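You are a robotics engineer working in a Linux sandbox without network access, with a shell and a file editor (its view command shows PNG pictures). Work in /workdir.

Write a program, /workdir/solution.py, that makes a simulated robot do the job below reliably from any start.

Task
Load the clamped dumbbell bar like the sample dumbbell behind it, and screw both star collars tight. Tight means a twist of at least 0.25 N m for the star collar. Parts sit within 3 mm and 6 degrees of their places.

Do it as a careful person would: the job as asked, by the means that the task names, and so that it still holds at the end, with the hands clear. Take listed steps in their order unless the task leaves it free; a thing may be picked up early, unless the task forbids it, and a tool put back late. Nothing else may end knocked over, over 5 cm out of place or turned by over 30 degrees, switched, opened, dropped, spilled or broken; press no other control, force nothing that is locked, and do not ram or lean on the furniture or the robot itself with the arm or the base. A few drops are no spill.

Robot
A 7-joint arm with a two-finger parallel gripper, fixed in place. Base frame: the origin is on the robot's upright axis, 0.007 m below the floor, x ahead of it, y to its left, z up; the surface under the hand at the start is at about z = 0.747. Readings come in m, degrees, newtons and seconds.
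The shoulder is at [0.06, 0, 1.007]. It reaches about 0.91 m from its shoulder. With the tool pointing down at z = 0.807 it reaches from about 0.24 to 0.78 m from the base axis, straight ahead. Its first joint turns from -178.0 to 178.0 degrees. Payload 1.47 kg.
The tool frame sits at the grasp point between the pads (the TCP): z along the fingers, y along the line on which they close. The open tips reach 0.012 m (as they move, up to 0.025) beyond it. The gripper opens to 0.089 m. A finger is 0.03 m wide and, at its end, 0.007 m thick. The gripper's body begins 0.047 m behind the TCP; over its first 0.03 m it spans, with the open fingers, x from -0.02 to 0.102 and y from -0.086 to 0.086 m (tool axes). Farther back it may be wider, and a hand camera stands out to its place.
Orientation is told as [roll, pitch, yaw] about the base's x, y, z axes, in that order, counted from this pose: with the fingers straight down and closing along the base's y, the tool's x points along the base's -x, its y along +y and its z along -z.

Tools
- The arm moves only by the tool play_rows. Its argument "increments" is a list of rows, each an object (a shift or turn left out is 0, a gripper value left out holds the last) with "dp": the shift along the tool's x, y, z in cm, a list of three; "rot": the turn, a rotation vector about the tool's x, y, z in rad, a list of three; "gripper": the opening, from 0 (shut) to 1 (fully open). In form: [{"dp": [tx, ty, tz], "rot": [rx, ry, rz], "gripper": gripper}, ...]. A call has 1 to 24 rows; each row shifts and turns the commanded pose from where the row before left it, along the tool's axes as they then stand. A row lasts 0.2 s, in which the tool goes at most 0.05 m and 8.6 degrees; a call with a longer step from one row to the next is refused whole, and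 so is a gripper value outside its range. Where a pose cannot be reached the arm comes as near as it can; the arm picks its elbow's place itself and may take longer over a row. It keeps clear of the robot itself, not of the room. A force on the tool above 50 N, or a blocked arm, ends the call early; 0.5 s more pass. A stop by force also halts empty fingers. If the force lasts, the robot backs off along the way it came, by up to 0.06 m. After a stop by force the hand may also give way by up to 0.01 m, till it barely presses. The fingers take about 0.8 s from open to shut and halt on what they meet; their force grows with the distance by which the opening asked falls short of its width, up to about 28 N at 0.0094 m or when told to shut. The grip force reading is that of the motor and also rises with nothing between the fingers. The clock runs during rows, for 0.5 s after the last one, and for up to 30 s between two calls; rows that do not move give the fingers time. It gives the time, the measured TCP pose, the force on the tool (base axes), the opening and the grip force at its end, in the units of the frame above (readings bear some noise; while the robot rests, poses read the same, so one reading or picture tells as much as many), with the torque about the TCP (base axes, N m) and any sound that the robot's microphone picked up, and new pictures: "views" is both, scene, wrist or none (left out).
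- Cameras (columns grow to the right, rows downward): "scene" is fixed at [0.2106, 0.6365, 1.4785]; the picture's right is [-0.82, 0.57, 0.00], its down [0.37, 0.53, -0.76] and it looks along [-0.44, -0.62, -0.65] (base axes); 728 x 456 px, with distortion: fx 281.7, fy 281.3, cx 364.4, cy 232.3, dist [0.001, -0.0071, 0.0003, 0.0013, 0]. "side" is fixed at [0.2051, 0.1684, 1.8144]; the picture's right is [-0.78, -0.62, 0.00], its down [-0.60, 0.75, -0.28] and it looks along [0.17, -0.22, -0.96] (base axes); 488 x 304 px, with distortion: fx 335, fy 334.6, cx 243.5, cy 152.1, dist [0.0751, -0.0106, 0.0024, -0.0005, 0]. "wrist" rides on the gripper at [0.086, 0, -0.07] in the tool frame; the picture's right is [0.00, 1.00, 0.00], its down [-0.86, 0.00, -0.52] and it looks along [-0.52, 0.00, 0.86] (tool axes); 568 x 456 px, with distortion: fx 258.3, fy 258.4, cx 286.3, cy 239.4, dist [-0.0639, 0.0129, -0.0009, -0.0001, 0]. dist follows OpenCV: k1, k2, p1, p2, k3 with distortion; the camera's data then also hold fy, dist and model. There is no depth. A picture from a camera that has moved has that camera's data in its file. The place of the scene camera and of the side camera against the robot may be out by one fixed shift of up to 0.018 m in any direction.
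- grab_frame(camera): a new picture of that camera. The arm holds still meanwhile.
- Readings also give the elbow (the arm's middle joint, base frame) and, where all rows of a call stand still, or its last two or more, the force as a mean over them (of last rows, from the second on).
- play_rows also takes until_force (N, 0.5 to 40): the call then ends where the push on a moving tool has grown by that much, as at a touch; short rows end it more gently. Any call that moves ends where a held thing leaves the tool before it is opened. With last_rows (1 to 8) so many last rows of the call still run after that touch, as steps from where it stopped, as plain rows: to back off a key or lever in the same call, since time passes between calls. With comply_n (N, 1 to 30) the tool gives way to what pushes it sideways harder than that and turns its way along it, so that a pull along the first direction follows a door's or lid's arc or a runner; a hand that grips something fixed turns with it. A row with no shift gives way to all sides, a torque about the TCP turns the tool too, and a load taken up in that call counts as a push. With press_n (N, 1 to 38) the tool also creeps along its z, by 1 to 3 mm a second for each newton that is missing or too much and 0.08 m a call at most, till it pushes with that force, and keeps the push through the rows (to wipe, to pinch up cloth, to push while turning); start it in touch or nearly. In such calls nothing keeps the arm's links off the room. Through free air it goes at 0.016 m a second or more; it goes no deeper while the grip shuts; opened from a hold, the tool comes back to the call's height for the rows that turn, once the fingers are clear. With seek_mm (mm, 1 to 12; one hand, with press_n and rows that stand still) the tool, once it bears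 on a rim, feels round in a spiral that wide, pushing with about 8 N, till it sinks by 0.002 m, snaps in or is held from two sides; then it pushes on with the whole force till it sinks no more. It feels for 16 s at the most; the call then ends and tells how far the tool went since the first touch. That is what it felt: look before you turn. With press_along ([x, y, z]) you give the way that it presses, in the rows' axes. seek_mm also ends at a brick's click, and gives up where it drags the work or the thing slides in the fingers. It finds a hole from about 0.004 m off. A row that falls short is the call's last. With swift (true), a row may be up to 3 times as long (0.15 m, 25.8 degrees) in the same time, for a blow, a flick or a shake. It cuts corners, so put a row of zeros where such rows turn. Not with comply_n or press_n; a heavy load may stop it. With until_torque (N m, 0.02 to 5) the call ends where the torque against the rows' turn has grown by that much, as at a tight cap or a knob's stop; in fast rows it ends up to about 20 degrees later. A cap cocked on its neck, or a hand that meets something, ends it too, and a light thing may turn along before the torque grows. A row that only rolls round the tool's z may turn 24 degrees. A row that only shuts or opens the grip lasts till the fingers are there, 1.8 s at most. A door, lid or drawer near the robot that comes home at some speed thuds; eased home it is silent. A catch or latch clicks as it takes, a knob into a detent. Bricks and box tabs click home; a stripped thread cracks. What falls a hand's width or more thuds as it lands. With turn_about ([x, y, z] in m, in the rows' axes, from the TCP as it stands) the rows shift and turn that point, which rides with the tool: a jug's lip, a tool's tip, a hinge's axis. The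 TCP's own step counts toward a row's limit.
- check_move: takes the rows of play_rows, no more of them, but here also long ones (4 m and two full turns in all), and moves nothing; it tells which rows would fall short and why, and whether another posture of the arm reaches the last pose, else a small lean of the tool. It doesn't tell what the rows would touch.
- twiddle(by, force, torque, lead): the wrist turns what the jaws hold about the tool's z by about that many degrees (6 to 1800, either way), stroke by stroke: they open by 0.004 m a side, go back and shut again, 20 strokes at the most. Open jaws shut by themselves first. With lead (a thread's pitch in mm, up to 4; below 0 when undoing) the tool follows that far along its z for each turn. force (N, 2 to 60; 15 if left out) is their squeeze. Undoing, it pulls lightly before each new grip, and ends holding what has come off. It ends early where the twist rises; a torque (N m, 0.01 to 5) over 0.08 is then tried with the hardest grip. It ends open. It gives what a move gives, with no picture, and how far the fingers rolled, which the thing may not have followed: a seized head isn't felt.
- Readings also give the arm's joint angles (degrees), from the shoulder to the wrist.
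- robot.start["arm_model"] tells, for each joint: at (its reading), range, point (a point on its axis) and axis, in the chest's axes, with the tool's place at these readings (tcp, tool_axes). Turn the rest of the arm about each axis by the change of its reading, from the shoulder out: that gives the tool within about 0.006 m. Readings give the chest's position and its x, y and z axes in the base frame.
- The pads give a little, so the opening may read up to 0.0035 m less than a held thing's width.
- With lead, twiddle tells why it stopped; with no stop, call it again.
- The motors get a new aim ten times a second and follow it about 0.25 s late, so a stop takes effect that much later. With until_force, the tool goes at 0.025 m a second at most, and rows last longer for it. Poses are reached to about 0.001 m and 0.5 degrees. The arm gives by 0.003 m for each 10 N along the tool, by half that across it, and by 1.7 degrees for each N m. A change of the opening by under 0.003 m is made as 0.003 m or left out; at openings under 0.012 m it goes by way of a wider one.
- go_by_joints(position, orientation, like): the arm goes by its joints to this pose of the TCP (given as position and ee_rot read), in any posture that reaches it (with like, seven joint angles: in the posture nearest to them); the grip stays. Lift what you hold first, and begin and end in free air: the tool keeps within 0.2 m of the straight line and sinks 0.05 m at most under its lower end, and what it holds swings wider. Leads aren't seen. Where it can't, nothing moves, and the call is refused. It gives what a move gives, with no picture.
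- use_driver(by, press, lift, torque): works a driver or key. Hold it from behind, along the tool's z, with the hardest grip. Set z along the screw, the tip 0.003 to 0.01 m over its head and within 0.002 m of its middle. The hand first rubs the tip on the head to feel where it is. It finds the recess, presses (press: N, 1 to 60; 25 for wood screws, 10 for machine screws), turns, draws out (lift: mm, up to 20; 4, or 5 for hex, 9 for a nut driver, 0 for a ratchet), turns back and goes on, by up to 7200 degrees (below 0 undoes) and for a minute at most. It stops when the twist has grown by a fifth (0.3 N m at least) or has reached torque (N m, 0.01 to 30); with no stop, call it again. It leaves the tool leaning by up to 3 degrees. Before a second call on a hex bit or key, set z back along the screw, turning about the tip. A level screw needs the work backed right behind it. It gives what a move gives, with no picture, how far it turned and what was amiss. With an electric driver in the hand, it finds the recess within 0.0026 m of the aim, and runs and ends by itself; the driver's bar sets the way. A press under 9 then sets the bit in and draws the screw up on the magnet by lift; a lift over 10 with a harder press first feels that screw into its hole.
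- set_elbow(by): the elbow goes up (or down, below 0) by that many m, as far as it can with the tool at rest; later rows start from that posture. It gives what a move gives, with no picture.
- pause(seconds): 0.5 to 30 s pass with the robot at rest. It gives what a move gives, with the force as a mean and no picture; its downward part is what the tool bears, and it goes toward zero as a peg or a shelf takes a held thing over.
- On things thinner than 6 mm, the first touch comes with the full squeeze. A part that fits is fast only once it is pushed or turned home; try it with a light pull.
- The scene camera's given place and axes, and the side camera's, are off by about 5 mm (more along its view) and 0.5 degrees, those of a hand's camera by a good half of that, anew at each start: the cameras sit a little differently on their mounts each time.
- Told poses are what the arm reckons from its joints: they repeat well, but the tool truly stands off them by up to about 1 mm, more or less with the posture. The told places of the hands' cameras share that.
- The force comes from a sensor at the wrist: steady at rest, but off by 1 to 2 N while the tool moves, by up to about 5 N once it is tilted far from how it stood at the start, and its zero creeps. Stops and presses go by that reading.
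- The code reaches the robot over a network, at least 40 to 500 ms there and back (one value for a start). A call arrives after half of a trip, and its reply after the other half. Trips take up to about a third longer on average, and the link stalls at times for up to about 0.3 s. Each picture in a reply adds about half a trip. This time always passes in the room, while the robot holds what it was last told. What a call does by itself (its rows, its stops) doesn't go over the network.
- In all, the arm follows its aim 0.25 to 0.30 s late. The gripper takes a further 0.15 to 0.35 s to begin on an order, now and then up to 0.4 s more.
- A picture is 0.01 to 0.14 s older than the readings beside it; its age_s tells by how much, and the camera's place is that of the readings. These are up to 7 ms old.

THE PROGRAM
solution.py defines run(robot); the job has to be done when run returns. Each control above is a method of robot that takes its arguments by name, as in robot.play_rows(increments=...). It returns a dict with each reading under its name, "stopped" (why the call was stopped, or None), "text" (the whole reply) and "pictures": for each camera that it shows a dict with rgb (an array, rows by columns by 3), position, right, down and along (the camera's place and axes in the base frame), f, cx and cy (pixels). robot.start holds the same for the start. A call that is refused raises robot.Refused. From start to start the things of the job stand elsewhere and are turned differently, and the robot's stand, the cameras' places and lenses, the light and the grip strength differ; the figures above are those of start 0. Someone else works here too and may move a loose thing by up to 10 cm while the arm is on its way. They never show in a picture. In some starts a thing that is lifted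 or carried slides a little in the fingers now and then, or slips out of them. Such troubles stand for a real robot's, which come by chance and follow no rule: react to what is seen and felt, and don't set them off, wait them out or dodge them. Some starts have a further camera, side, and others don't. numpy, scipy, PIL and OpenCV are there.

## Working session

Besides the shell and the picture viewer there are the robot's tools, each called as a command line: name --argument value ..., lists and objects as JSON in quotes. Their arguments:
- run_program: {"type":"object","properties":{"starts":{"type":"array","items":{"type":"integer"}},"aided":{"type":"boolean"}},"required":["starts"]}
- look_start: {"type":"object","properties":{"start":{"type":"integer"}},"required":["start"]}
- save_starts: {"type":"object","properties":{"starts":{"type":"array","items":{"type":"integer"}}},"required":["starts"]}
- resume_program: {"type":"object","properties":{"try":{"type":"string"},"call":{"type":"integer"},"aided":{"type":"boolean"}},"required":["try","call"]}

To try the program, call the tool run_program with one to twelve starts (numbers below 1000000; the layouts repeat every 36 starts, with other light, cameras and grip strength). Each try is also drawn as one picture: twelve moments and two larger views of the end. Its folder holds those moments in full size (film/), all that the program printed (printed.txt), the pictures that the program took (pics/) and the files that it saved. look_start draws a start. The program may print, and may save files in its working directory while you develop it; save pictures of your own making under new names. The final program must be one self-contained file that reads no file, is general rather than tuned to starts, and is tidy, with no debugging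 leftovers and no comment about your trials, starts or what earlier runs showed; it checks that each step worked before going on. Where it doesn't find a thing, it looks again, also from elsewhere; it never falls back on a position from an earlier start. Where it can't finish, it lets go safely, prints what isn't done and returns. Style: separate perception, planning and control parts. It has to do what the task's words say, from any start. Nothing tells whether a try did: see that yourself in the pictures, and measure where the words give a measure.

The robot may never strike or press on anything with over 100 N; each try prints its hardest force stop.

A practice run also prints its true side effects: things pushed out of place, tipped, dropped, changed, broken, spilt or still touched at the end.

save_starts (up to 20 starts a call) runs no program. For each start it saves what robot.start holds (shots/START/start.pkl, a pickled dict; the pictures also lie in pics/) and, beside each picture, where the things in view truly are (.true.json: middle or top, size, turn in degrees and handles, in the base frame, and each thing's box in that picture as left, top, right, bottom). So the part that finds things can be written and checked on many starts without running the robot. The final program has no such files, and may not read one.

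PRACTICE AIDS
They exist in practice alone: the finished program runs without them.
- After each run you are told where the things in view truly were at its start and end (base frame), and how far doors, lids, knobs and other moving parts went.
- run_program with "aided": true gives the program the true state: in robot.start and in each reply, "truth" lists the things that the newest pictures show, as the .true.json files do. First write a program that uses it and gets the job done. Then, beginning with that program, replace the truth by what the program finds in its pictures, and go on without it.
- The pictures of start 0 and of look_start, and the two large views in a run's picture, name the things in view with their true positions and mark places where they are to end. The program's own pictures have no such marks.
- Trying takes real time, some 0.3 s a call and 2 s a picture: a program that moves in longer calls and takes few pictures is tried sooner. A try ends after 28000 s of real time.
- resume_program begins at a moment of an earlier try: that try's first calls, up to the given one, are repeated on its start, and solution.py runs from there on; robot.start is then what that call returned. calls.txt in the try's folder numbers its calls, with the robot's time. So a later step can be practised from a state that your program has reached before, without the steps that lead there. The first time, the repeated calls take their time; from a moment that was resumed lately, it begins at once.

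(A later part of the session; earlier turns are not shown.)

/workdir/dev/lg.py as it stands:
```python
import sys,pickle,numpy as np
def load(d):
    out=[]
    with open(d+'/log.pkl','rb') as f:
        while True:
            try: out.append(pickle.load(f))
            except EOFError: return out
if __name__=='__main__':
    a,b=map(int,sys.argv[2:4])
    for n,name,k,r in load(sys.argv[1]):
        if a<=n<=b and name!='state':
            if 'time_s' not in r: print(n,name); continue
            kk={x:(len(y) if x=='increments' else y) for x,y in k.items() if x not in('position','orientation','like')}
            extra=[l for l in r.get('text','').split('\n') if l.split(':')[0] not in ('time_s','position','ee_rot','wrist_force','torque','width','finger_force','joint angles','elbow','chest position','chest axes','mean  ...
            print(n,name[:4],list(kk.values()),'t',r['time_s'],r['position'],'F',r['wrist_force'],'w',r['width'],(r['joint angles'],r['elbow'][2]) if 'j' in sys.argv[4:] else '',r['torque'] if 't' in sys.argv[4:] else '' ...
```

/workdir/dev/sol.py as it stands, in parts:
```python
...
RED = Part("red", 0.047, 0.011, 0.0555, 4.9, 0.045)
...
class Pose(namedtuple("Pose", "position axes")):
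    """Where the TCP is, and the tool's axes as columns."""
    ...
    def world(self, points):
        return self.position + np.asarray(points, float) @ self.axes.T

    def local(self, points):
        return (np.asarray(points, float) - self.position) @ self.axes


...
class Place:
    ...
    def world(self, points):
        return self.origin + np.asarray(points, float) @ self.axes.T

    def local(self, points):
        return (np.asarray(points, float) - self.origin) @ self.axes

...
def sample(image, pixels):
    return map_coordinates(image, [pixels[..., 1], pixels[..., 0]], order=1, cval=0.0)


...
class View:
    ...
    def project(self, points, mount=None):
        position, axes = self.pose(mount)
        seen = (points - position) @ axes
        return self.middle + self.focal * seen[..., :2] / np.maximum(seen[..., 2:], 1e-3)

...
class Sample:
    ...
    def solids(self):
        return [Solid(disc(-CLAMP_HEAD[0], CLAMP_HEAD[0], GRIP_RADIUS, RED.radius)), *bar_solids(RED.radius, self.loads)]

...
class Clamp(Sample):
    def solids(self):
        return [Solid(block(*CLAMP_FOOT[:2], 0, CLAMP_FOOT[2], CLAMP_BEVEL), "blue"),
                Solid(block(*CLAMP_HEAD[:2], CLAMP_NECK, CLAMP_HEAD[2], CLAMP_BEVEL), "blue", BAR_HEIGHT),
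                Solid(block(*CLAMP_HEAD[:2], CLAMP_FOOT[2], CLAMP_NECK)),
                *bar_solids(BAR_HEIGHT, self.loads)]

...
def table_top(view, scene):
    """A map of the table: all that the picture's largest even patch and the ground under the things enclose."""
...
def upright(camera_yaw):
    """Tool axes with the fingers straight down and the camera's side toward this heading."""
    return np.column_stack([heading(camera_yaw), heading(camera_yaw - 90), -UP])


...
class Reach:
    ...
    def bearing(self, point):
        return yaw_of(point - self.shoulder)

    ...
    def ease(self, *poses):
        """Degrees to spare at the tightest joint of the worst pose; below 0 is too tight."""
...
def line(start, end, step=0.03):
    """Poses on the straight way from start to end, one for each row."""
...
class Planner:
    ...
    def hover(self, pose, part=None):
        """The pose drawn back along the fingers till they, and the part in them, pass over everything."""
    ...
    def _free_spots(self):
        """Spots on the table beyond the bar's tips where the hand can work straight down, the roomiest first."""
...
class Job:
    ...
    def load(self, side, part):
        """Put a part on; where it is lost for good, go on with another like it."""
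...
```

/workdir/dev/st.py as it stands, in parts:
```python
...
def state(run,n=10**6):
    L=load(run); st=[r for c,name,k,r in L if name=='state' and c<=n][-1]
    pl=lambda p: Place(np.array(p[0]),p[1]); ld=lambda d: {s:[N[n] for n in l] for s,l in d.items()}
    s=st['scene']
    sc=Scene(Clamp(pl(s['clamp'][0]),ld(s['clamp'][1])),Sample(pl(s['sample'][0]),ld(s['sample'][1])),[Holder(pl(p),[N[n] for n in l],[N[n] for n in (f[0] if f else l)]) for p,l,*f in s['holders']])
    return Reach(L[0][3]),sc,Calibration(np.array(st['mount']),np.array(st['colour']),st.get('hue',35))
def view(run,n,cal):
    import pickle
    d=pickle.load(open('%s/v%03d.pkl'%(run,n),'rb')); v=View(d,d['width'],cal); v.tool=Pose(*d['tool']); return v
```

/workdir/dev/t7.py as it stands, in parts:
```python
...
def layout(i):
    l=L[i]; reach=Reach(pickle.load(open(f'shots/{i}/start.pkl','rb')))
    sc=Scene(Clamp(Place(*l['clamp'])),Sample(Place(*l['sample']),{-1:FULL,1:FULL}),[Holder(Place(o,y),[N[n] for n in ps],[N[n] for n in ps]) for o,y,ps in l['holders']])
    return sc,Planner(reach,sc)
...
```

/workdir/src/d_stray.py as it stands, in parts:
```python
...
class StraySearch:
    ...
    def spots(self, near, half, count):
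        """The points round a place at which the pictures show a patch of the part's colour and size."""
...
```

```bash
cd /workdir && cat > dev/t19.py <<'E'
import sys; A=sys.argv[1]; sys.argv[1]='[]'
from t7 import *
ids=eval(A); S=420; W=4
img=np.full((S*((len(ids)+W-1)//W),S*W,3),255,np.uint8)
for n,i in enumerate(ids):
    sc,P=layout(i); im=img[n//W*S:(n//W+1)*S,n%W*S:(n%W+1)*S]; c=sc.clamp.place
    b=np.sign(c.local(sc.sample.place.origin)[1])
    def px(p): q=c.local(p)[...,:2]*b; return np.round(np.stack([S/2+q[...,0]*450,S/2-q[...,1]*450],-1)).astype(np.int32)
    for x in np.arange(-.45,.45,.03):
        for y in np.arange(-.45,.45,.03):
            s=c.world((x,y,0)); e=P.reach.ease(P.hover(Pose(s,upright(P.reach.bearing(s))),RED))
            if e>0: cv2.circle(im,tuple(map(int,px(s))),2,(0,200,0) if e>8 else (0,200,255),-1)
    for t in sc.things:
        for s in t.solids(): cv2.polylines(im,[cv2.convexHull(px(t.place.world(s.corners)))],True,(0,0,0),1)
    for s in P._free_spots(): cv2.circle(im,tuple(map(int,px(s))),3,(255,0,0),-1)
    cv2.line(im,tuple(map(int,px(c.origin))),tuple(map(int,px(P.reach.shoulder))),(0,0,255),1)
    cv2.putText(im,'%d r=%.2f'%(i,np.hypot(*(c.origin-P.reach.shoulder)[:2])),(5,20),0,0.6,(0,0,0),2); cv2.rectangle(im,(0,0),(S-1,S-1),(0,0,0),1)
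cv2.imwrite('tmp/spots.png',img)
E
dev/py dev/t19.py '[3,6,12,17,21,26,27,29]'; cat src/d_stray.py
```

```text
Stray = namedtuple("Stray", "part middle axis")


def grown(mask, pixels):
    """The mask grown by so many pixels all round, or shrunk if they are below 0."""
    kernel = cv2.getStructuringElement(cv2.MORPH_ELLIPSE, (2 * abs(pixels) + 1,) * 2)
    return cv2.dilate(mask, kernel) if pixels > 0 else cv2.erode(mask, kernel)


def roughness(view):
    logs = np.log(cv2.GaussianBlur(view.rgb, (0, 0), 1.0) + 10)
    return np.hypot(*np.gradient(logs, axis=(0, 1))).max(2)


def table_top(view, scene):
    """A map of the table: all that the picture's largest even patch and the ground under the things enclose."""
    _, labels = cv2.connectedComponents(grown(np.uint8(view.clear * (roughness(view) < 0.03)), -2))
    even = np.argwhere(labels == np.bincount(labels[labels > 0], minlength=1).argmax())[:, ::-1]
    ground = [view.project(thing.place.world(thing.outline() * (1, 1, 0))) for thing in scene.things]
    top = np.zeros_like(view.clear)
    paint(top, np.vstack([even, *ground]), 1)
    return top


def bare_metal(view, known, wood):
    """A 0..1 map of metal: on the table it is what glitters, and where wood should be it is what has no colour."""
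    glitter = ramp(roughness(view), 0.03, 0.06) * (1 - grown(np.maximum(known, view.colour["plate"]), 4))
    return np.maximum(glitter, grown(grown(wood * (1 - view.colour["any"]), -3), 3))


def colour_evidence(view, scene, part):
    """Maps of where the part's colour shows on the table but on no known thing, and of where nothing can hide it."""
    pieces = [(solid, view.project(thing.place.world(solid.corners)))
              for thing in scene.things for solid in thing.solids() + thing.trim()]

    def mask(wanted):
        image = np.zeros_like(view.clear)
        for solid, pixels in pieces:
            if wanted(solid):
                paint(image, pixels, 1)
        return image

    if part is COLLAR:
        colour = bare_metal(view, mask(lambda solid: True), mask(lambda solid: solid.colour == "wood"))
    else:
        colour = view.colour[part.name]
    alike = grown(mask(lambda solid: solid.colour in (part.name, None)), 3)
    tall = grown(mask(lambda solid: np.ptp(solid.corners[:, 2]) > 0.012), 3)
    colour = colour * view.clear * table_top(view, scene) * (1 - alike)
    return grown(grown(colour, 14), -14), view.clear * (1 - tall)


def edge_directions(view):
    """The cosine and sine of twice the direction of the edge at each pixel; near 0 where there is no edge."""
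    down, right = np.gradient(np.log(cv2.GaussianBlur(view.rgb, (0, 0), 0.8) + 20), axis=(0, 1))
    doubled = np.sum((down - 1j * right) ** 2, axis=2)
    doubled *= view.clear / (np.abs(doubled) + 0.1 ** 2)
    return cv2.GaussianBlur(np.dstack([doubled.real, doubled.imag]), (0, 0), 0.8)


@lru_cache(maxsize=None)
def face_outlines(part):
    """The rim and the hole of a part that lies along x."""
    angles = np.arange(0, 360, 3)
    spokes, lobes = ring(0, 1, 0, angles), np.abs(np.cos(np.radians(angles * 180 / LOBE_ANGLE))) ** 2.6
    radii = part.radius - BEVEL / 2 - (part is COLLAR) * LOBE_HEIGHT * (1 - lobes)
    return radii[:, None] * spokes, HOLE_RADIUS * spokes


class StraySearch:
    """Finds how a fallen part lies, by matching its edges and its colour in several pictures at once."""
    HALF, PLAY = 62, 40

    def __init__(self, views, scene, part):
        self.views, self.part, self.table_z = views, part, scene.clamp.place.origin[2]
        self.colours, bares = zip(*(colour_evidence(view, scene, part) for view in views))
        self.maps = [np.dstack([edge_directions(view), colour - (1 - colour) * (0.2 * view.clear + 0.8 * bare)])
                     for view, colour, bare in zip(views, self.colours, bares)]

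    def spots(self, near, half, count):
        """The points round a place at which the pictures show a patch of the part's colour and size."""
        steps = np.arange(-half, half, 0.004)
        points = box(near[0] + steps, near[1] + steps, self.table_z + np.arange(0.01, 0.07, 0.01))
        votes = 0
        for view, colour in zip(self.views, self.colours):
            size = view.focal[0] * self.part.radius / np.linalg.norm(near - view.pose()[0])
            patches = cv2.GaussianBlur(colour, (0, 0), 0.6 * size) - cv2.GaussianBlur(colour, (0, 0), 1.5 * size)
            votes += np.sqrt(sample(patches, view.project(points)).clip(0)) / len(self.views)
        spots = []
        while len(spots) < count and votes.max() > 0.2:
            print("  spot %.2f" % votes.max(), np.round(1000 * points[votes.argmax()]))  #dbg
            spots.append(points[votes.argmax()])
            votes[np.hypot(*(points - spots[-1]).T[:2]) < 0.05] = 0
        return spots

    def _template(self, view, middle, axes):
        """How the maps would look round the part's middle."""
        back = unit(view.pose()[0] - middle) @ axes
        rim, hole = face_outlines(self.part)
        lift = np.sign(back[0]) * (self.part.thickness - BEVEL) / 2 * X
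        outlines = np.array([rim + lift, hole + lift, rim - lift])
        pixels = view.project(middle + outlines @ axes.T) - view.project(middle) + self.HALF
        strides = (np.roll(pixels, 1, 1) - np.roll(pixels, -1, 1)) @ (0.5, 0.5j)
        size = view.focal[0] * self.part.radius / np.linalg.norm(middle - view.pose()[0])
        weights = strides ** 2 / (np.abs(strides) + 1e-9) / (10 * size)
        weights[:2] *= min(0.3 + 2 * abs(back[0]), 1)
        weights[2] *= np.cross(np.roll(rim, 1, 0) - np.roll(rim, -1, 0), X) @ back > 0
        template = np.zeros((2 * self.HALF + 1, 2 * self.HALF + 1, 3), np.float32)
        paint(template, np.vstack(pixels), (0, 0, (0.1 if self.part is COLLAR else 0.3) / size ** 2))
        columns, rows = np.round(pixels).clip(0, 2 * self.HALF).astype(int).T
        np.add.at(template[..., :2], (rows, columns), np.dstack([weights.real.T, weights.imag.T]))
        return template

    def _windows(self, middle, half):
        """Each view, with the square of its maps round a point."""
        return [(view, cv2.warpAffine(maps, np.c_[np.eye(2), half - view.project(middle)], (2 * half + 1,) * 2))
                for view, maps in zip(self.views, self.maps)]

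    def _match(self, middle, reach, attitudes):
        """For each attitude, the best score and middle within reach of this middle, and its axes; the best first."""
        steps = np.linspace(-reach, reach, 31)
        points = middle + box(steps, steps, steps).reshape(31, -1, 3)
        windows = [(view, window, np.float32(view.project(points) - view.project(middle) + self.PLAY))
                   for view, window in self._windows(middle, self.HALF + self.PLAY)]
        matches = []
        for axes in attitudes:
            scores = sum(cv2.remap(cv2.matchTemplate(window, self._template(view, middle, axes), cv2.TM_CCORR),
                                   pixels, None, cv2.INTER_LINEAR) for view, window, pixels in windows)
            depth = self.part.radius * np.hypot(*axes[:2, 0]) + self.part.thickness / 2 * abs(axes[2, 0])
            scores[points[..., 2] < self.table_z + depth - 0.005] = -np.inf
            matches.append((scores.max(), points.reshape(-1, 3)[scores.argmax()], axes))
        return sorted(matches, key=lambda match: -match[0])

    def fit(self, spot):
        """The part as it lies near a spot; None unless both its edges and its colour are seen there."""
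        ranks = np.arange(150)
        rolls = range(0, LOBE_ANGLE, 15) if self.part is COLLAR else [0]
        attitudes = [turn(Z, 137.5 * rank) @ turn(Y, np.degrees(np.arcsin(rank / ranks[-1]))) @ turn(X, roll)
                     for rank in ranks for roll in rolls]
        matches = []
        for score, middle, axes in self._match(spot, 0.024, attitudes)[:3]:
            for step in (8, 5, 3, 1.5):
                nudges = Rotation.from_rotvec(box(*[(0, -step, step)] * 3), degrees=True).as_matrix()
                score, middle, axes = self._match(middle, 0.001 * step, axes @ nudges)[0]
            matches.append((score, middle, axes))
        _, middle, axes = max(matches, key=lambda match: match[0])
        *edges, colour = np.mean([np.sum(window * self._template(view, middle, axes), axis=(0, 1))
                                  for view, window in self._windows(middle, self.HALF)], axis=0)
        print("  stray", self.part.name, "%.2f %.2f" % (sum(edges), colour), np.round(1000 * middle, 1), np.round(axes[:, 0], 2))  #dbg
        if sum(edges) < 0.16 or colour < 0.01:
            return None
        return self._settled(middle, axes[:, 0])

    def _settled(self, middle, axis):
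        """On the bare table a part either lies flat or stands upright."""
        height = middle[2] - self.table_z
        if abs(axis[2]) > 0.98 and height < self.part.thickness / 2 + 0.003:
            return Stray(self.part, middle + (self.part.thickness / 2 - height) * UP, UP)
        if abs(axis[2]) < 0.15 and height < self.part.radius + 0.002:
            return Stray(self.part, middle, unit(axis * (1, 1, 0)))
        return Stray(self.part, middle, axis)
```

View /workdir/tmp/spots.png

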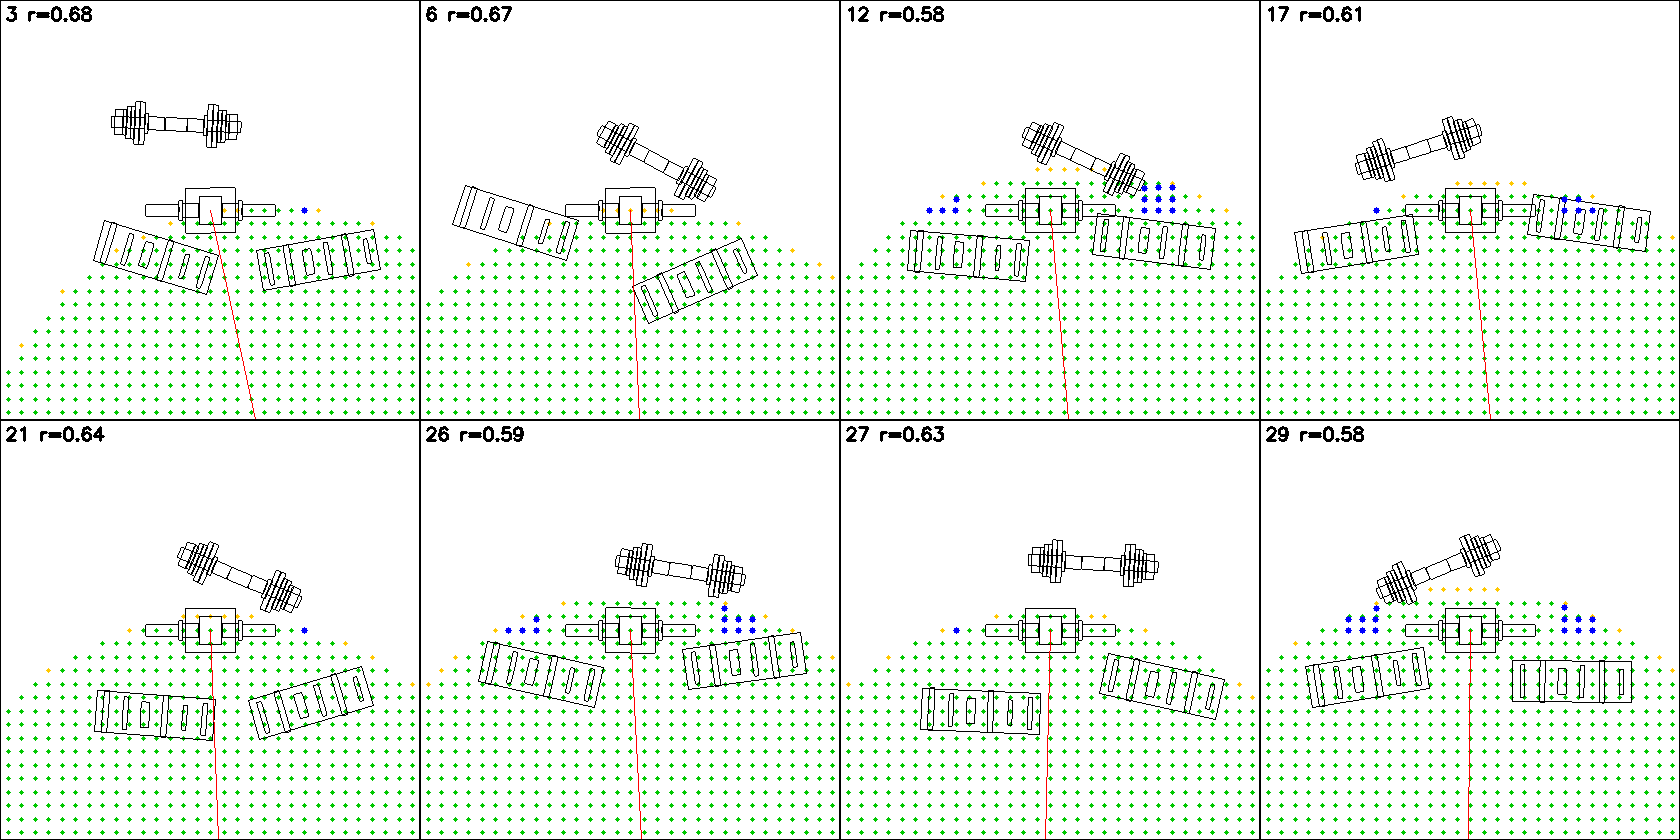

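```bash
cd /workdir && cat src/b_percept.py && cat dev/st.py dev/show.py && ls runs | tail -40 && ls runs/$(ls runs | grep '^023' | head -1) | head -30
```

```text
# ======================================================================================
# Perception
# ======================================================================================

def ramp(values, low, high):
    return np.clip((values - low) / (high - low), 0, 1)


def hull(pixels):
    """Indices of the corners of the outline round these pixels."""
    return cv2.convexHull(pixels.astype(np.float32), returnPoints=False).ravel()


def paint(image, pixels, value):
    outline = np.clip(pixels[hull(pixels)], -4000, 4000)
    cv2.fillConvexPoly(image, np.round(outline * 16).astype(np.int32), value, shift=4)


def sample(image, pixels):
    return map_coordinates(image, [pixels[..., 1], pixels[..., 0]], order=1, cval=0.0)


@dataclass
class Calibration:
    """What has been learnt about the wrist camera: its error on the mount and how it shows table and wood."""
    mount: np.ndarray = field(default_factory=lambda: np.zeros(6))
    table_colour: np.ndarray = field(default_factory=lambda: np.ones(3))
    wood_hue: float = 33.0


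class View:
    """An undistorted wrist picture with its camera's pose and a 0..1 map for each colour."""

    def __init__(self, picture, width, calibration):
        self.calibration = calibration
        self.focal = np.array([picture["f"], picture.get("fy", picture["f"])])
        self.middle = np.array([picture["cx"], picture["cy"]])
        matrix = np.vstack([np.c_[np.diag(self.focal), self.middle], [0, 0, 1]])
        self.rgb = cv2.undistort(np.asarray(picture["rgb"], np.float32), matrix,
                                 np.asarray(picture.get("dist", np.zeros(5)), float))
        self.told_position = np.asarray(picture["position"], float)
        self.told_axes = np.column_stack([picture["right"], picture["down"], picture["along"]])
        self.clear = self._clear_of_hand(width)
        self.sort_colours()

    def _clear_of_hand(self, width):
        sin, cos = np.sin(np.radians(CAMERA_PITCH)), np.cos(np.radians(CAMERA_PITCH))
        camera_axes = np.array([[0, 1, 0], [-cos, 0, -sin], [-sin, 0, cos]]).T
        solids = [box(*ranges) for ranges in finger_blocks(width)] + [box((-0.02, 0.03), (-0.06, 0.06), (-0.047,))]
        clear = np.zeros(self.rgb.shape[:2], np.float32)
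        clear[3:-3, 3:-3] = 1
        for solid in solids:
            seen = (solid - CAMERA_IN_TOOL) @ camera_axes
            paint(clear, self.middle + self.focal * seen[:, :2] / seen[:, 2:], 0)
        return cv2.erode(clear, np.ones((9, 9), np.uint8))

    def sort_colours(self):
        """Split the picture by hue, with the table counted as grey."""
        r, g, b = cv2.split(cv2.GaussianBlur(self.rgb, (0, 0), 0.7) / self.calibration.table_colour.astype(np.float32))
        total = r + g + b + 25
        redness, yellowness, warmth = (r - g) / total, (g - b) / total, (r - b) / total
        self.tint = {"red": redness - 0.7 * np.maximum(yellowness, 0), "yellow": yellowness,
                     "blue": -warmth, "wood": warmth}
        red = ramp(self.tint["red"], 0.15, 0.25)
        self.hue = np.degrees(np.arctan2(yellowness, redness))
        yellow = ramp(yellowness, 0.08, 0.13) * ramp(self.hue - self.calibration.wood_hue, 7, 12)
        blue = ramp(-warmth, 0.09, 0.17)
        plate = np.minimum(red + blue, 1)
        wood = ramp(warmth, 0.06, 0.11) * (1 - plate)
        self.colour = {"red": red, "yellow": yellow, "blue": blue, "plate": plate, "wood": wood, "any": plate + wood}

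    def pose(self, mount=None):
        mount = self.calibration.mount if mount is None else mount
        return (self.told_position + self.told_axes @ mount[:3],
                self.told_axes @ Rotation.from_rotvec(mount[3:]).as_matrix())

    def project(self, points, mount=None):
        position, axes = self.pose(mount)
        seen = (points - position) @ axes
        return self.middle + self.focal * seen[..., :2] / np.maximum(seen[..., 2:], 1e-3)

    def ray(self, pixels):
        return np.c_[(pixels - self.middle) / self.focal, np.ones(len(pixels))] @ self.pose()[1].T


class Search:
    """Slides and turns a pattern of coloured points over a square patch of the table."""

    def __init__(self, views, middle, half, cell):
        self.views, self.cell, self.table_z = views, cell, middle[2]
        self.margin = int(0.18 / cell)
        steps = np.arange(-int(half / cell) - self.margin, int(half / cell) + self.margin + 1) * cell
        self.x, self.y = np.meshgrid(middle[0] + steps, middle[1] + steps, indexing="ij")
        self.size = len(steps) - 2 * self.margin
        self.layers = {}

    def _layer(self, colour, level):
        if (colour, level) not in self.layers:
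            points = np.dstack([self.x, self.y, np.full_like(self.x, self.table_z + level * self.cell)])
            votes, seen = 0.0, 0.0
            for view in self.views:
                pixels = view.project(points).astype(np.float32)
                clear = cv2.remap(view.clear, pixels, None, cv2.INTER_LINEAR)
                votes = votes + clear * cv2.remap(view.colour[colour], pixels, None, cv2.INTER_LINEAR)
                seen = seen + clear
            self.layers[colour, level] = (votes + 0.003) / (seen + 0.01)
        return self.layers[colour, level]

    def share(self, colour, points, yaw):
        """For each cell, the share of the points that show this colour if the thing stands there."""
        cells = np.round(Place(np.zeros(3), yaw).world(points) / self.cell).astype(int)
        total = np.zeros((self.size, self.size), np.float32)
        for i, j, level in cells + (self.margin, self.margin, 0):
            total += self._layer(colour, level)[i:i + self.size, j:j + self.size]
        return total / len(cells)

    def best(self, pattern, yaws, count=1, apart=0.12):
        """The best places, with their scores; pattern(search, yaw) scores all cells."""
        scores = np.array([pattern(self, yaw) for yaw in yaws])
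        top, which = scores.max(0), scores.argmax(0)
        inner = slice(self.margin, -self.margin)
        x, y = self.x[inner, inner], self.y[inner, inner]
        found = []
        for _ in range(count):
            cell = np.unravel_index(top.argmax(), top.shape)
            found.append((float(top[cell]), Place(np.array([x[cell], y[cell], self.table_z]), yaws[which[cell]])))
            top[np.hypot(x - x[cell], y - y[cell]) < apart] = -np.inf
        return found


def rim_of_rectangle(half_x, half_y, height, count=5):
    steps = np.linspace(-1, 1, count)
    return np.vstack([box(steps * half_x, (-half_y, half_y), (height,)),
                      box((-half_x, half_x), steps[1:-1] * half_y, (height,))])


def clamp_pattern(search, yaw):
    foot_x, foot_y, foot_z = CLAMP_FOOT
    head_x, head_y, head_z = CLAMP_HEAD
    bar = box((-0.055, -0.045, -0.035, 0.035, 0.045, 0.055), (-0.007, 0.007), (BAR_HEIGHT,))
    return (0.6 * search.share("blue", rim_of_rectangle(foot_x - 0.004, foot_y - 0.004, foot_z), yaw)
            + 0.4 * search.share("blue", rim_of_rectangle(head_x - 0.005, head_y - 0.005, head_z, 4), yaw)
            - 0.7 * search.share("blue", rim_of_rectangle(foot_x + 0.008, foot_y + 0.008, foot_z), yaw)
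            - 0.3 * search.share("blue", bar, yaw))
import sys; sys.path.insert(0,'dev')
from lg import load; from sol import *
np.set_printoptions(suppress=True,linewidth=200,precision=3)
N={p.name:p for p in (*PLATES,COLLAR)}; N[None]=None
def state(run,n=10**6):
    L=load(run); st=[r for c,name,k,r in L if name=='state' and c<=n][-1]
    pl=lambda p: Place(np.array(p[0]),p[1]); ld=lambda d: {s:[N[n] for n in l] for s,l in d.items()}
    s=st['scene']
    sc=Scene(Clamp(pl(s['clamp'][0]),ld(s['clamp'][1])),Sample(pl(s['sample'][0]),ld(s['sample'][1])),[Holder(pl(p),[N[n] for n in l],[N[n] for n in (f[0] if f else l)]) for p,l,*f in s['holders']])
    return Reach(L[0][3]),sc,Calibration(np.array(st['mount']),np.array(st['colour']),st.get('hue',35))
def view(run,n,cal):
    import pickle
    d=pickle.load(open('%s/v%03d.pkl'%(run,n),'rb')); v=View(d,d['width'],cal); v.tool=Pose(*d['tool']); return v
import sys,pickle,cv2,numpy as np
out=sys.argv[1]; sc=float(sys.argv[2]); cols=int(sys.argv[3]); ims=[]
for f in sys.argv[4:]:
    crop=None; key=None
    if ':' in f: f,c=f.split(':'); crop=list(map(int,c.split(',')))
    label='/'.join(f.split('/')[-2:])
    if '@' in f: f,key=f.split('@')
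    if f.endswith('pkl'):
        d=pickle.load(open(f,'rb')); d=d['shots'][key] if key else d; im=d['rgb'][:,:,::-1]
    else: im=cv2.imread(f)
    if crop: im=im[crop[1]:crop[3],crop[0]:crop[2]]
    im=cv2.resize(im,None,fx=sc,fy=sc,interpolation=cv2.INTER_CUBIC if sc>1 else cv2.INTER_AREA)
    cv2.putText(im,label,(3,14),0,0.45,(0,255,255),1)
    ims.append(im)
h=max(i.shape[0] for i in ims); w=max(i.shape[1] for i in ims)
ims=[cv2.copyMakeBorder(i,0,h-i.shape[0],0,w-i.shape[1],0) for i in ims]
while len(ims)%cols: ims.append(np.zeros_like(ims[0]))
cv2.imwrite(out,np.vstack([np.hstack(ims[i:i+cols]) for i in range(0,len(ims),cols)]))
018_start42
019_start72
019_start73
019_start74
019_start75
019_start76
019_start77
019_start78
019_start79
019_start80
019_start81
019_start82
019_start84
020_start73
021_start80
022_start83
022_start85
022_start86
022_start87
022_start88
022_start89
022_start90
022_start91
022_start92
022_start93
022_start94
022_start95
023_start100
023_start101
023_start102
023_start103
023_start96
023_start97
023_start98
023_start99
024_start97
025_start97
026_start97
027_start97
028_start97
calls.txt
dbg.txt
film
film.png
log.pkl
pics
printed.txt
solution.py
v004.pkl
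v007.pkl
v009.pkl
v013.pkl
v015.pkl
v019.pkl
v021.pkl
v023.pkl
v027.pkl
v029.pkl
v033.pkl
v038.pkl
v050.pkl
v052.pkl
v056.pkl
v060.pkl
v064.pkl
v066.pkl
v068.pkl
v072.pkl
v083.pkl
v099.pkl
```

```bash
cd /workdir && cat src/c_fit.py; cat dev/spy.py
```

```text
def upper_rim(part, x, height):
    return ring(x, part.radius - 0.005, height, np.linspace(-80, 80, 7))


def holder_pattern(search, yaw):
    half_x, half_y = HOLDER_HALF
    plates = [np.max([search.share(plate.name, upper_rim(plate, x, plate.stand), yaw) for plate in PLATES], axis=0)
              for x in SLOTS]
    board = box(np.linspace(0.006 - half_x, half_x - 0.006, 13), np.linspace(0.006 - half_y, half_y - 0.006, 3),
                (HOLDER_BOARD,))
    around = rim_of_rectangle(half_x + 0.008, half_y + 0.008, HOLDER_BOARD, 9)
    return (0.3 * np.mean(plates, axis=0) + 0.4 * search.share("wood", board, yaw)
            + 0.5 * search.share("any", board, yaw) - 0.5 * search.share("any", around, yaw)
            - 0.5 * search.share("wood", around, yaw))


def sample_pattern(search, yaw):
    ends = [search.share("plate", np.vstack([upper_rim(BLUE, side * (BAR_SHOULDER + depth), RED.radius)
                                             for depth in (0.004, 0.012)]), yaw) for side in (-1, 1)]
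    handle = box(np.linspace(-0.06, 0.06, 9), (-0.02, 0.02), (RED.radius, 1.8 * RED.radius))
    around = box((-0.1, -0.08, -0.06, 0.06, 0.08, 0.1), (-0.04, 0, 0.04), (HOLDER_BOARD,))
    return np.minimum(*ends) - search.share("any", handle, yaw) - search.share("wood", around, yaw)


# A convex piece of a thing. With no colour it only hides others; below floor its outline is hidden.
Solid = namedtuple("Solid", "corners colour floor", defaults=(None, -np.inf))


def part_solid(part, x, height, floor=-np.inf):
    corners = disc(x - part.thickness / 2, x + part.thickness / 2, part.radius, height)
    return Solid(corners, part.name if part in PLATES else None, floor)


def bar_solids(height, loads):
    solids = []
    for side, load in loads.items():
        solids += [Solid(disc(side * start, side * end, radius, height)) for start, end, radius in BAR_SECTIONS]
        for part, outer in zip(load, BAR_SHOULDER + np.cumsum([part.thickness for part in load])):
            solids.append(part_solid(part, side * (outer - part.thickness / 2), height))
    return solids


@dataclass
class Sample:
    """loads holds, for the ends -1 and 1, the parts from the inside out."""
    place: Place
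    loads: dict = field(default_factory=lambda: {-1: [], 1: []})
    pattern = staticmethod(sample_pattern)

    def solids(self):
        return [Solid(disc(-CLAMP_HEAD[0], CLAMP_HEAD[0], GRIP_RADIUS, RED.radius)), *bar_solids(RED.radius, self.loads)]

    def trim(self):
        return []

    def outline(self):
        return np.vstack([solid.corners for solid in self.solids()])


class Clamp(Sample):
    def solids(self):
        return [Solid(block(*CLAMP_FOOT[:2], 0, CLAMP_FOOT[2], CLAMP_BEVEL), "blue"),
                Solid(block(*CLAMP_HEAD[:2], CLAMP_NECK, CLAMP_HEAD[2], CLAMP_BEVEL), "blue", BAR_HEIGHT),
                Solid(block(*CLAMP_HEAD[:2], CLAMP_FOOT[2], CLAMP_NECK)),
                *bar_solids(BAR_HEIGHT, self.loads)]

    def trim(self):
        """A collar stands at the start of its thread till it is tightened."""
        return [part_solid(COLLAR, side * (THREAD_START + COLLAR.thickness / 2), BAR_HEIGHT)
                for side, load in self.loads.items() if COLLAR in load]


@dataclass
class Holder:
    """For each slot, parts holds the part in it or None, and frames the part that its frame is made for."""
    place: Place
    parts: list = field(default_factory=list)
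    frames: list = field(default_factory=list)
    pattern = staticmethod(holder_pattern)

    def solids(self):
        return [Solid(block(*HOLDER_HALF, 0.002, HOLDER_BOARD), "wood"),
                *(part_solid(part, x, part.stand, HOLDER_WALLS) for x, part in zip(SLOTS, self.parts) if part)]

    def trim(self):
        """Solids that the hand must avoid but that show no clear outline."""
        return [Solid(block(part.thickness / 2 + 0.006, frame_length(part) / 2, 0, HOLDER_BOARD + 0.38 * part.radius)
                      + (x, 0, 0), "wood") for x, part in zip(SLOTS, self.frames) if part]

    def outline(self):
        parts = [solid.corners for solid in self.solids()[1:]]
        return np.vstack([rim_of_rectangle(*HOLDER_HALF, 0.005, 25), *parts])

    def middle(self, slot):
        return self.place.world((SLOTS[slot], 0, self.parts[slot].stand))


# Points of a thing's outline in its own axes, their normals in the picture, and where the picture shows them.
Edges = namedtuple("Edges", "view thing points normals pixels found")


def outline_points(corners, pixels):
    """Evenly spaced points round a solid's outline, with their outward normals in the picture."""
    first = hull(pixels)
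    second = np.roll(first, -1)
    sides = pixels[second] - pixels[first]
    ends = np.r_[0, np.cumsum(np.linalg.norm(sides, axis=1))]
    side, share = np.divmod(np.interp(np.arange(0, min(ends[-1], 3000), 3), ends, np.arange(len(ends))), 1)
    side = side.astype(int)
    normals = unit(sides[side] @ [[0, -1], [1, 0]])
    normals *= np.sign(np.sum(normals * (pixels[first[side]] - pixels.mean(0)), axis=1, keepdims=True))
    return corners[first[side]] + share[:, None] * (corners[second] - corners[first])[side], normals


def find_step(image, pixels, normals, span):
    """Along each normal, how far off the steepest fall of the image lies, and whether there is one."""
    offsets = np.arange(-span - 1, span + 1.01, 0.5)
    lines = pixels[:, None] + offsets[:, None] * normals[:, None]
    profile = np.mean([sample(image, lines + aside * normals[:, None, ::-1] * (1, -1)) for aside in (-1, 0, 1)], 0)
    fall = profile[:, :-4] - profile[:, 4:]
    best = np.argmax(fall * (1 - 0.4 * (offsets[2:-2] / span) ** 2), axis=1).clip(1, fall.shape[1] - 2)
    before, peak, after = (fall[np.arange(len(best)), best + k] for k in (-1, 0, 1))
    nudge = (after - before) / np.maximum(2 * (2 * peak - before - after), 1e-6)
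    return offsets[best + 2] + 0.5 * nudge.clip(-1, 1), (peak > 0.035) & (np.abs(nudge) <= 1.5)


def find_edges(view, things, span):
    """Look within span pixels of each outline that should be in sight for the edge of its colour."""
    camera, axes = view.pose()
    pieces = []
    for thing in things:
        for solid in thing.solids():
            world = thing.place.world(solid.corners)
            if ((world - camera) @ axes[:, 2]).min() > 0.02:
                is_flat = np.ptp(solid.corners[:, 2]) < 0.012
                pieces.append((is_flat + np.linalg.norm(world.mean(0) - camera), thing, solid, view.project(world)))
    pieces.sort(key=lambda piece: -piece[0])
    owner = np.zeros(view.clear.shape, np.uint8)
    for number, piece in enumerate(pieces, 1):
        paint(owner, piece[3], number)
    colours = np.array(["table"] + [str(piece[2].colour) for piece in pieces])

    def owner_at(at):
        return map_coordinates(owner, at[:, ::-1].T, order=0)

    for number, (_, thing, solid, corner_pixels) in enumerate(pieces, 1):
        if solid.colour is None:
            continue
        points, normals = outline_points(solid.corners, corner_pixels)
        pixels = view.project(thing.place.world(points))
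        shown = (points[:, 2] > solid.floor) & (owner_at(pixels - 2 * normals) == number)
        for beyond in (-3, 2, 4):
            shown &= sample(view.clear, pixels + beyond * normals) > 0.99
        shown &= ~np.isin(colours[owner_at(pixels + 3 * normals)], (solid.colour, "None"))
        if shown.any():
            offsets, found = find_step(view.tint[solid.colour], pixels[shown], normals[shown], span)
            yield Edges(view, thing, points[shown], normals[shown], pixels[shown] + offsets[:, None] * normals[shown],
                        found)


def misfit(edges, place, mount):
    return np.sum((edges.pixels - edges.view.project(place.world(edges.points), mount)) * edges.normals, axis=1)


def fit(views, things, others=(), calibrate=False):
    """Shift and turn the things till their outlines lie on the pictures' edges.

    With calibrate the table's height and the camera's error on its mount are fitted too.
    Returns, for each thing, the share of its outline that the pictures bear out.
    """
    calibration = views[0].calibration
    scales = np.r_[np.tile((0.02, 0.02, 0.2), len(things)), (0.02, *[0.003] * 3, *[0.006] * 3) * calibrate]
    for span in (8, 5, 3, 3):
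        edges = [(index, piece) for view in views for piece in find_edges(view, [*things, *others], span)
                 for index, thing in enumerate(things) if piece.thing is thing]

        def apply(values):
            moves, common = np.split(np.r_[values * scales, np.zeros(7)], [3 * len(things)])
            return ([thing.place.shifted(np.array([x, y, common[0], yaw]))
                     for thing, (x, y, yaw) in zip(things, moves.reshape(-1, 3))], calibration.mount + common[1:7])

        def residuals(values):
            places, mount = apply(values)
            priors = [0.1 * values, mount / scales[-6:]] if calibrate else [0.1 * values]
            return np.concatenate([misfit(piece, places[index], mount)[piece.found] for index, piece in edges] + priors)

        places, calibration.mount = apply(least_squares(residuals, np.zeros(len(scales)), loss="cauchy",
                                                        f_scale=span / 6, max_nfev=15).x)
        for thing, place in zip(things, places):
            thing.place = place
    borne_out = [[[False]] for _ in things]
    for index, piece in edges:
        borne_out[index].append(piece.found & (np.abs(misfit(piece, places[index], calibration.mount)) < 1.5))
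    return [float(np.mean(np.concatenate(flags))) for flags in borne_out]


def table_colour(view, middle):
    """The colour cast, from the commonest colour round this point of the table."""
    steps = np.linspace(-0.2, 0.2, 30)
    pixels = view.project(middle + box(steps, steps, (0,)))
    columns, rows = pixels[sample(view.clear, pixels) > 0.99].astype(int).T
    colours = view.rgb[rows, columns] + 1
    return np.median(colours / colours.mean(1, keepdims=True), axis=0).clip(0.8, 1.2)


def wood_hue(view, place):
    """The hue of the margins of a holder's board."""
    margins = box(np.linspace(SLOTS[0], SLOTS[-1], 40), (0.006 - HOLDER_HALF[1], HOLDER_HALF[1] - 0.006), (HOLDER_BOARD,))
    return np.median(sample(view.hue, view.project(place.world(margins))))


def seen_share(view, colour, points):
    """The share of these points that show the colour, as far as they are in sight."""
    clear = sample(view.clear, view.project(points))
    return np.sum(clear * sample(view.colour[colour], view.project(points)), -1) / (np.sum(clear, -1) + 0.01)


def read_slots(view, place):
    """The part that stands in each slot of a holder."""
    parts = []
    for x in SLOTS:
        shares = {plate: seen_share(view, plate.name, place.world(upper_rim(plate, x, plate.stand)))
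                  for plate in PLATES}
        shares[COLLAR] = 0.5 - 0.5 * seen_share(view, "any", place.world(upper_rim(COLLAR, x, COLLAR.stand)))
        best = max(shares, key=shares.get)
        parts.append(best if shares[best] > 0.25 else None)
    return parts


def read_load(view, place, side):
    """The plates on one end of the sample, seen edge on, and the sample's place as their outer face tells it."""
    distances, step = np.linspace(BAR_SHOULDER - 0.03, BAR_TIP, 200, retstep=True)
    camera = place.local(view.pose()[0])
    facing = np.degrees(np.arctan2(camera[1], camera[2] - RED.radius)) + np.linspace(-35, 35, 9)
    shares = np.array([seen_share(view, plate.name, place.world([ring(x, plate.radius, RED.radius, facing)
                                                                 for x in side * distances])) for plate in PLATES])
    load, reached, outer_face = [], distances[0], BAR_SHOULDER
    for index, run in groupby(np.where(shares.max(0) > 0.3, shares.argmax(0), -1)):
        length = step * len(list(run))
        reached += length
        if index >= 0 and length > 0.003:
            count = length / PLATES[index].thickness
            if abs(count - round(count)) > 0.42:
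                return [], place
            load, outer_face = load + [PLATES[index]] * round(count), reached
    excess = outer_face - BAR_SHOULDER - sum(plate.thickness for plate in load)
    return load, Place(place.world((side * excess, 0, 0)), place.yaw)


def held_middle(view, tool, plate):
    """Where a plate has slid to in the fingers, in the tool's axes. Seen edge on, it is smooth between sharp ends."""
    camera, angles = tool.local(view.pose()[0]) * (1, 0, 1), np.radians(np.arange(-70, 0, 0.1))
    fan = camera + 0.14 * (np.outer(np.sin(angles), X) + np.outer(np.cos(angles), Z))
    pixels = view.project(tool.world([fan + aside * Y for aside in np.linspace(-0.002, 0.002, 5)]))
    logs = np.log([sample(channel, pixels).mean(0) + 40 for channel in cv2.split(view.rgb)])
    sharpness = np.tanh(np.linalg.norm(np.roll(logs, 3, 1) - np.roll(logs, -3, 1), axis=0) / 0.3)
    slides = box(np.linspace(-0.005, 0.005, 41), (0,), np.linspace(-0.006, 0.016, 89))
    sights = plate.reach * Z + slides - camera
    bearings = np.arctan2(sights[:, 0], sights[:, 2])
    spreads = np.arcsin((plate.radius + RIM_HALO) / np.linalg.norm(sights, axis=1))
    scores = -(slides[:, 0] / 0.005) ** 2 - 5 * np.abs(slides[:, 2])
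    for end in (-1, 1):
        edge, *inside = (np.interp(bearings + end * (spreads - np.radians(inset)), angles, sharpness)
                         for inset in (0, *np.arange(1.2, 4, 0.3)))
        scores += edge - 0.7 * np.max(inside, axis=0)
    return plate.reach * Z + slides[scores.argmax()]


@dataclass
class Scene:
    clamp: Clamp
    sample: Sample
    holders: list

    @property
    def loose(self):
        return [self.sample, *self.holders]

    @property
    def things(self):
        return [self.clamp, *self.loose]

    def besides(self, thing):
        return [other for other in self.things if other is not thing]

    def on_bar(self, side, distance):
        return self.clamp.place.world((side * distance, 0, BAR_HEIGHT))

    def inward(self, side):
        return -side * self.clamp.place.along

    def stack_face(self, side):
        """How far from the bar's middle the next part will bear."""
        return BAR_SHOULDER + sum(part.thickness for part in self.clamp.loads[side])

    def seat(self, side):
        """How far from the bar's middle the collar will bear."""
        return BAR_SHOULDER + sum(part.thickness for part in self.sample.loads[side][:-1])


import pickle
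np.set_printoptions(suppress=True, linewidth=200, precision=4)
def state_of(job):
    sc = job.scene
    nm = lambda ps: [p and p.name for p in ps]
    pl = lambda t: (t.place.origin.tolist(), float(t.place.yaw))
    return dict(aim=(job.arm.aim.position.tolist(), job.arm.aim.axes.tolist()), mount=job.scout.calibration.mount.tolist(), colour=job.scout.calibration.table_colour.tolist(), hue=float(job.scout.calibration.wood_hue),
                scene=sc and dict(clamp=(pl(sc.clamp), {s: nm(l) for s, l in sc.clamp.loads.items()}), sample=(pl(sc.sample), {s: nm(l) for s, l in sc.sample.loads.items()}),
                                  holders=[(pl(h), nm(h.parts), nm(h.frames)) for h in sc.holders]))
class Spy:
    def __init__(s, robot):
        s.robot, s.start, s.Refused, s.calls, s.last, s.truth = robot, robot.start, robot.Refused, 0, robot.start, {}
        s.log = open('log.pkl', 'wb'); s.put('start', {}, robot.start)
    def put(s, name, k, r):
        pickle.dump((s.calls, name, k, {a: b for a, b in r.items() if a != 'pictures'}), s.log); s.log.flush()
    def checkpoint(s, job):
        s.put('state', {}, state_of(job))
    def __getattr__(s, name):
        def call(**k):
            s.calls += 1
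            r = getattr(s.robot, name)(**k); s.put(name, k, r)
            if name == 'grab_frame':
                d = dict(r['pictures'][k['camera']]); d['width'] = s.last['width']
                d['tool'] = (np.array(s.last['position']), Rotation.from_euler('xyz', s.last['ee_rot'], degrees=True).as_matrix() @ TOOL_AT_ZERO)
                pickle.dump(d, open('v%03d.pkl' % s.calls, 'wb'))
            else:
                s.last = r
                if r['stopped'] and not ('until_force' in k or 'until_torque' in k) or 'left' in str(r['stopped']) or any('sound' in x or 'heard' in x for x in r):
                    print('  !! call', s.calls, 't', r['time_s'], r['stopped'], {x: r[x] for x in r if 'sound' in x or 'heard' in x})
            return r
        return call
import builtins
def print(*a):
    with open('dbg.txt', 'a') as f: builtins.print(*a, file=f)
    if str(a[0]).startswith(('Trouble', 'Not done', 'Both', '  !!', '>')): builtins.print(*a)
```

```bash
cd /workdir && cat > dev/t20.py <<'E'
import sys,glob,pickle
from st import *
runs=sys.argv[1:]; S=330; W=6
img=np.full((S*((len(runs)+W-1)//W),S*W,3),255,np.uint8)
for n,R in enumerate(runs):
    L=load(R); c0=[c for c,name,k,r in L if name=='state' and r['scene']][0]
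    reach,sc,cal=state(R,c0)
    views=[view(R,int(f[-7:-4]),cal) for f in sorted(glob.glob(R+'/v*.pkl')) if int(f[-7:-4])<=c0]
    views=[v for v in views if sample(v.clear,v.project(sc.clamp.place.origin)[None])[0]>0]
    c=sc.clamp.place; b=np.sign(c.local(sc.sample.place.origin)[1])
    u=np.linspace(-.45,.45,S); P=c.world(np.dstack([*np.meshgrid(b*u,-b*u),np.zeros((S,S))]))
    seen=np.array([sample(v.clear,v.project(P)) for v in views]); top=np.array([sample(v.clear*table_top(v,sc),v.project(P)) for v in views])
    col=np.array([cv2.remap(v.rgb,np.float32(v.project(P)),None,1) for v in views]); col[seen<0.9]=np.nan
    im=np.ascontiguousarray(np.nan_to_num(np.nanmedian(col,0))[:,:,::-1].astype(np.uint8))
    m=np.uint8((top.sum(0)>0.7*seen.sum(0))&(top.sum(0)>1.5))
    cv2.drawContours(im,cv2.findContours(m,cv2.RETR_LIST,1)[0],-1,(0,255,0),1)
    cv2.putText(im,R[5:],(5,15),0,0.5,(0,255,255),1)
    img[n//W*S:(n//W+1)*S,n%W*S:(n%W+1)*S]=im
cv2.imwrite('tmp/spots.png',img)
E
dev/py -W ignore dev/t20.py runs/019_* runs/023_* runs/022_start8[3569] 2>&1 | tail
```

```text
Traceback (most recent call last):
  File "/workdir/dev/t20.py", line 6, in <module>
    L=load(R); c0=[c for c,name,k,r in L if name=='state' and r['scene']][0]
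                  ~~~~~~~~~~~~~~~~~~~~~~~~~~~~~~~~~~~~~~~~~~~~~~~~~~~~~~~^^^
IndexError: list index out of range
```

View /workdir/tmp/spots.png

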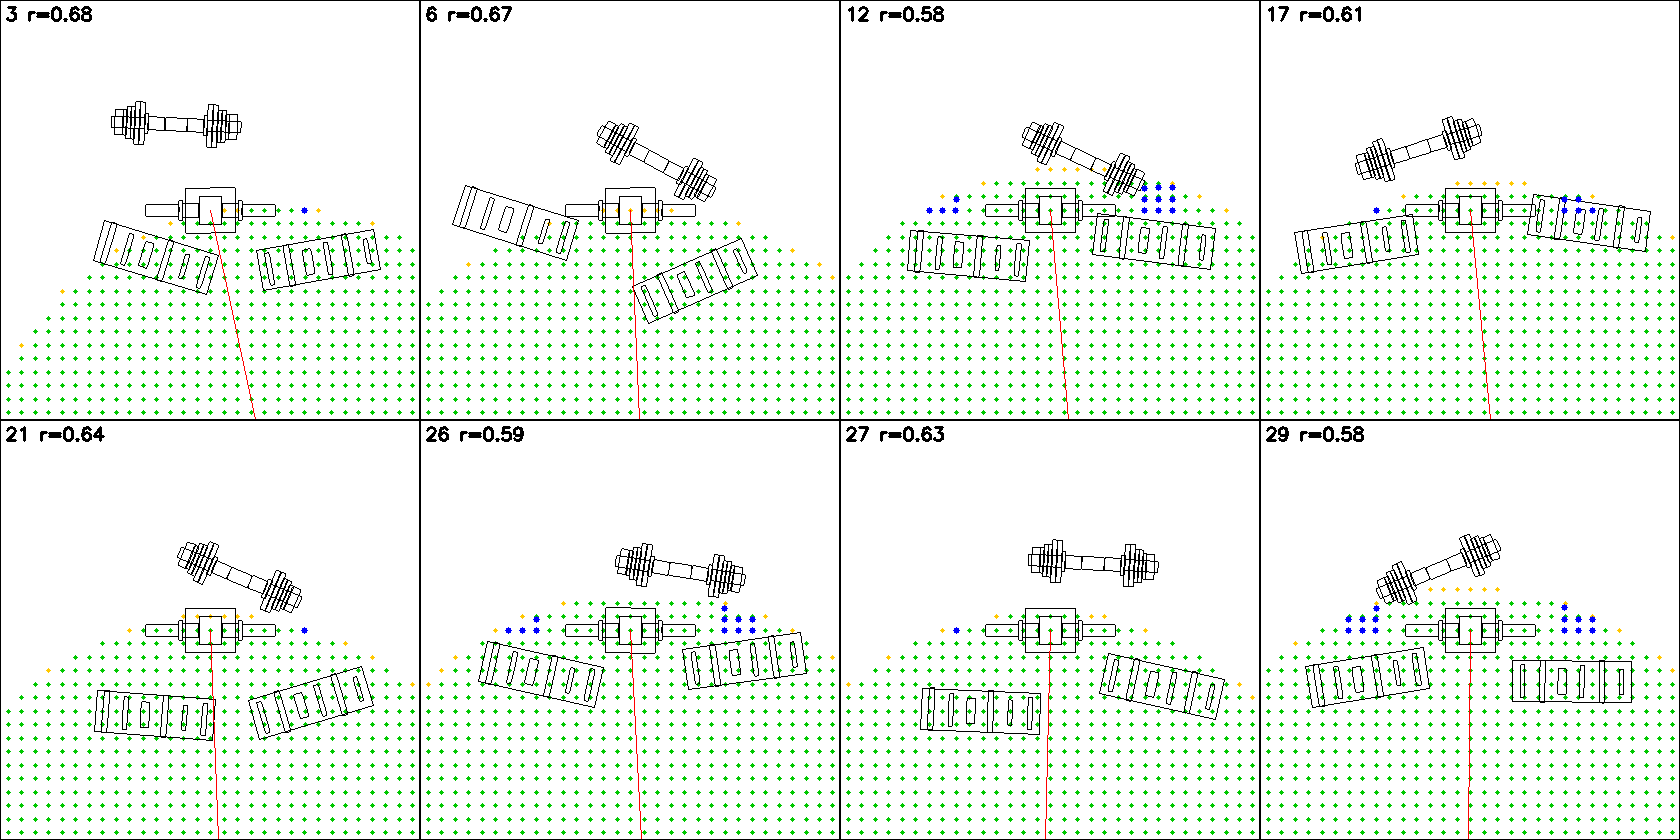

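```bash
cd /workdir && sed -i "s/L=load(R); c0=\(.*\)\[0\]$/L=load(R); c0=(\1+[0])[0]\n    if not c0: continue/" dev/t20.py && dev/py -W ignore dev/t20.py runs/019_* runs/023_* runs/022_start8[3569] 2>&1 | tail
```

```text
(no output)
```

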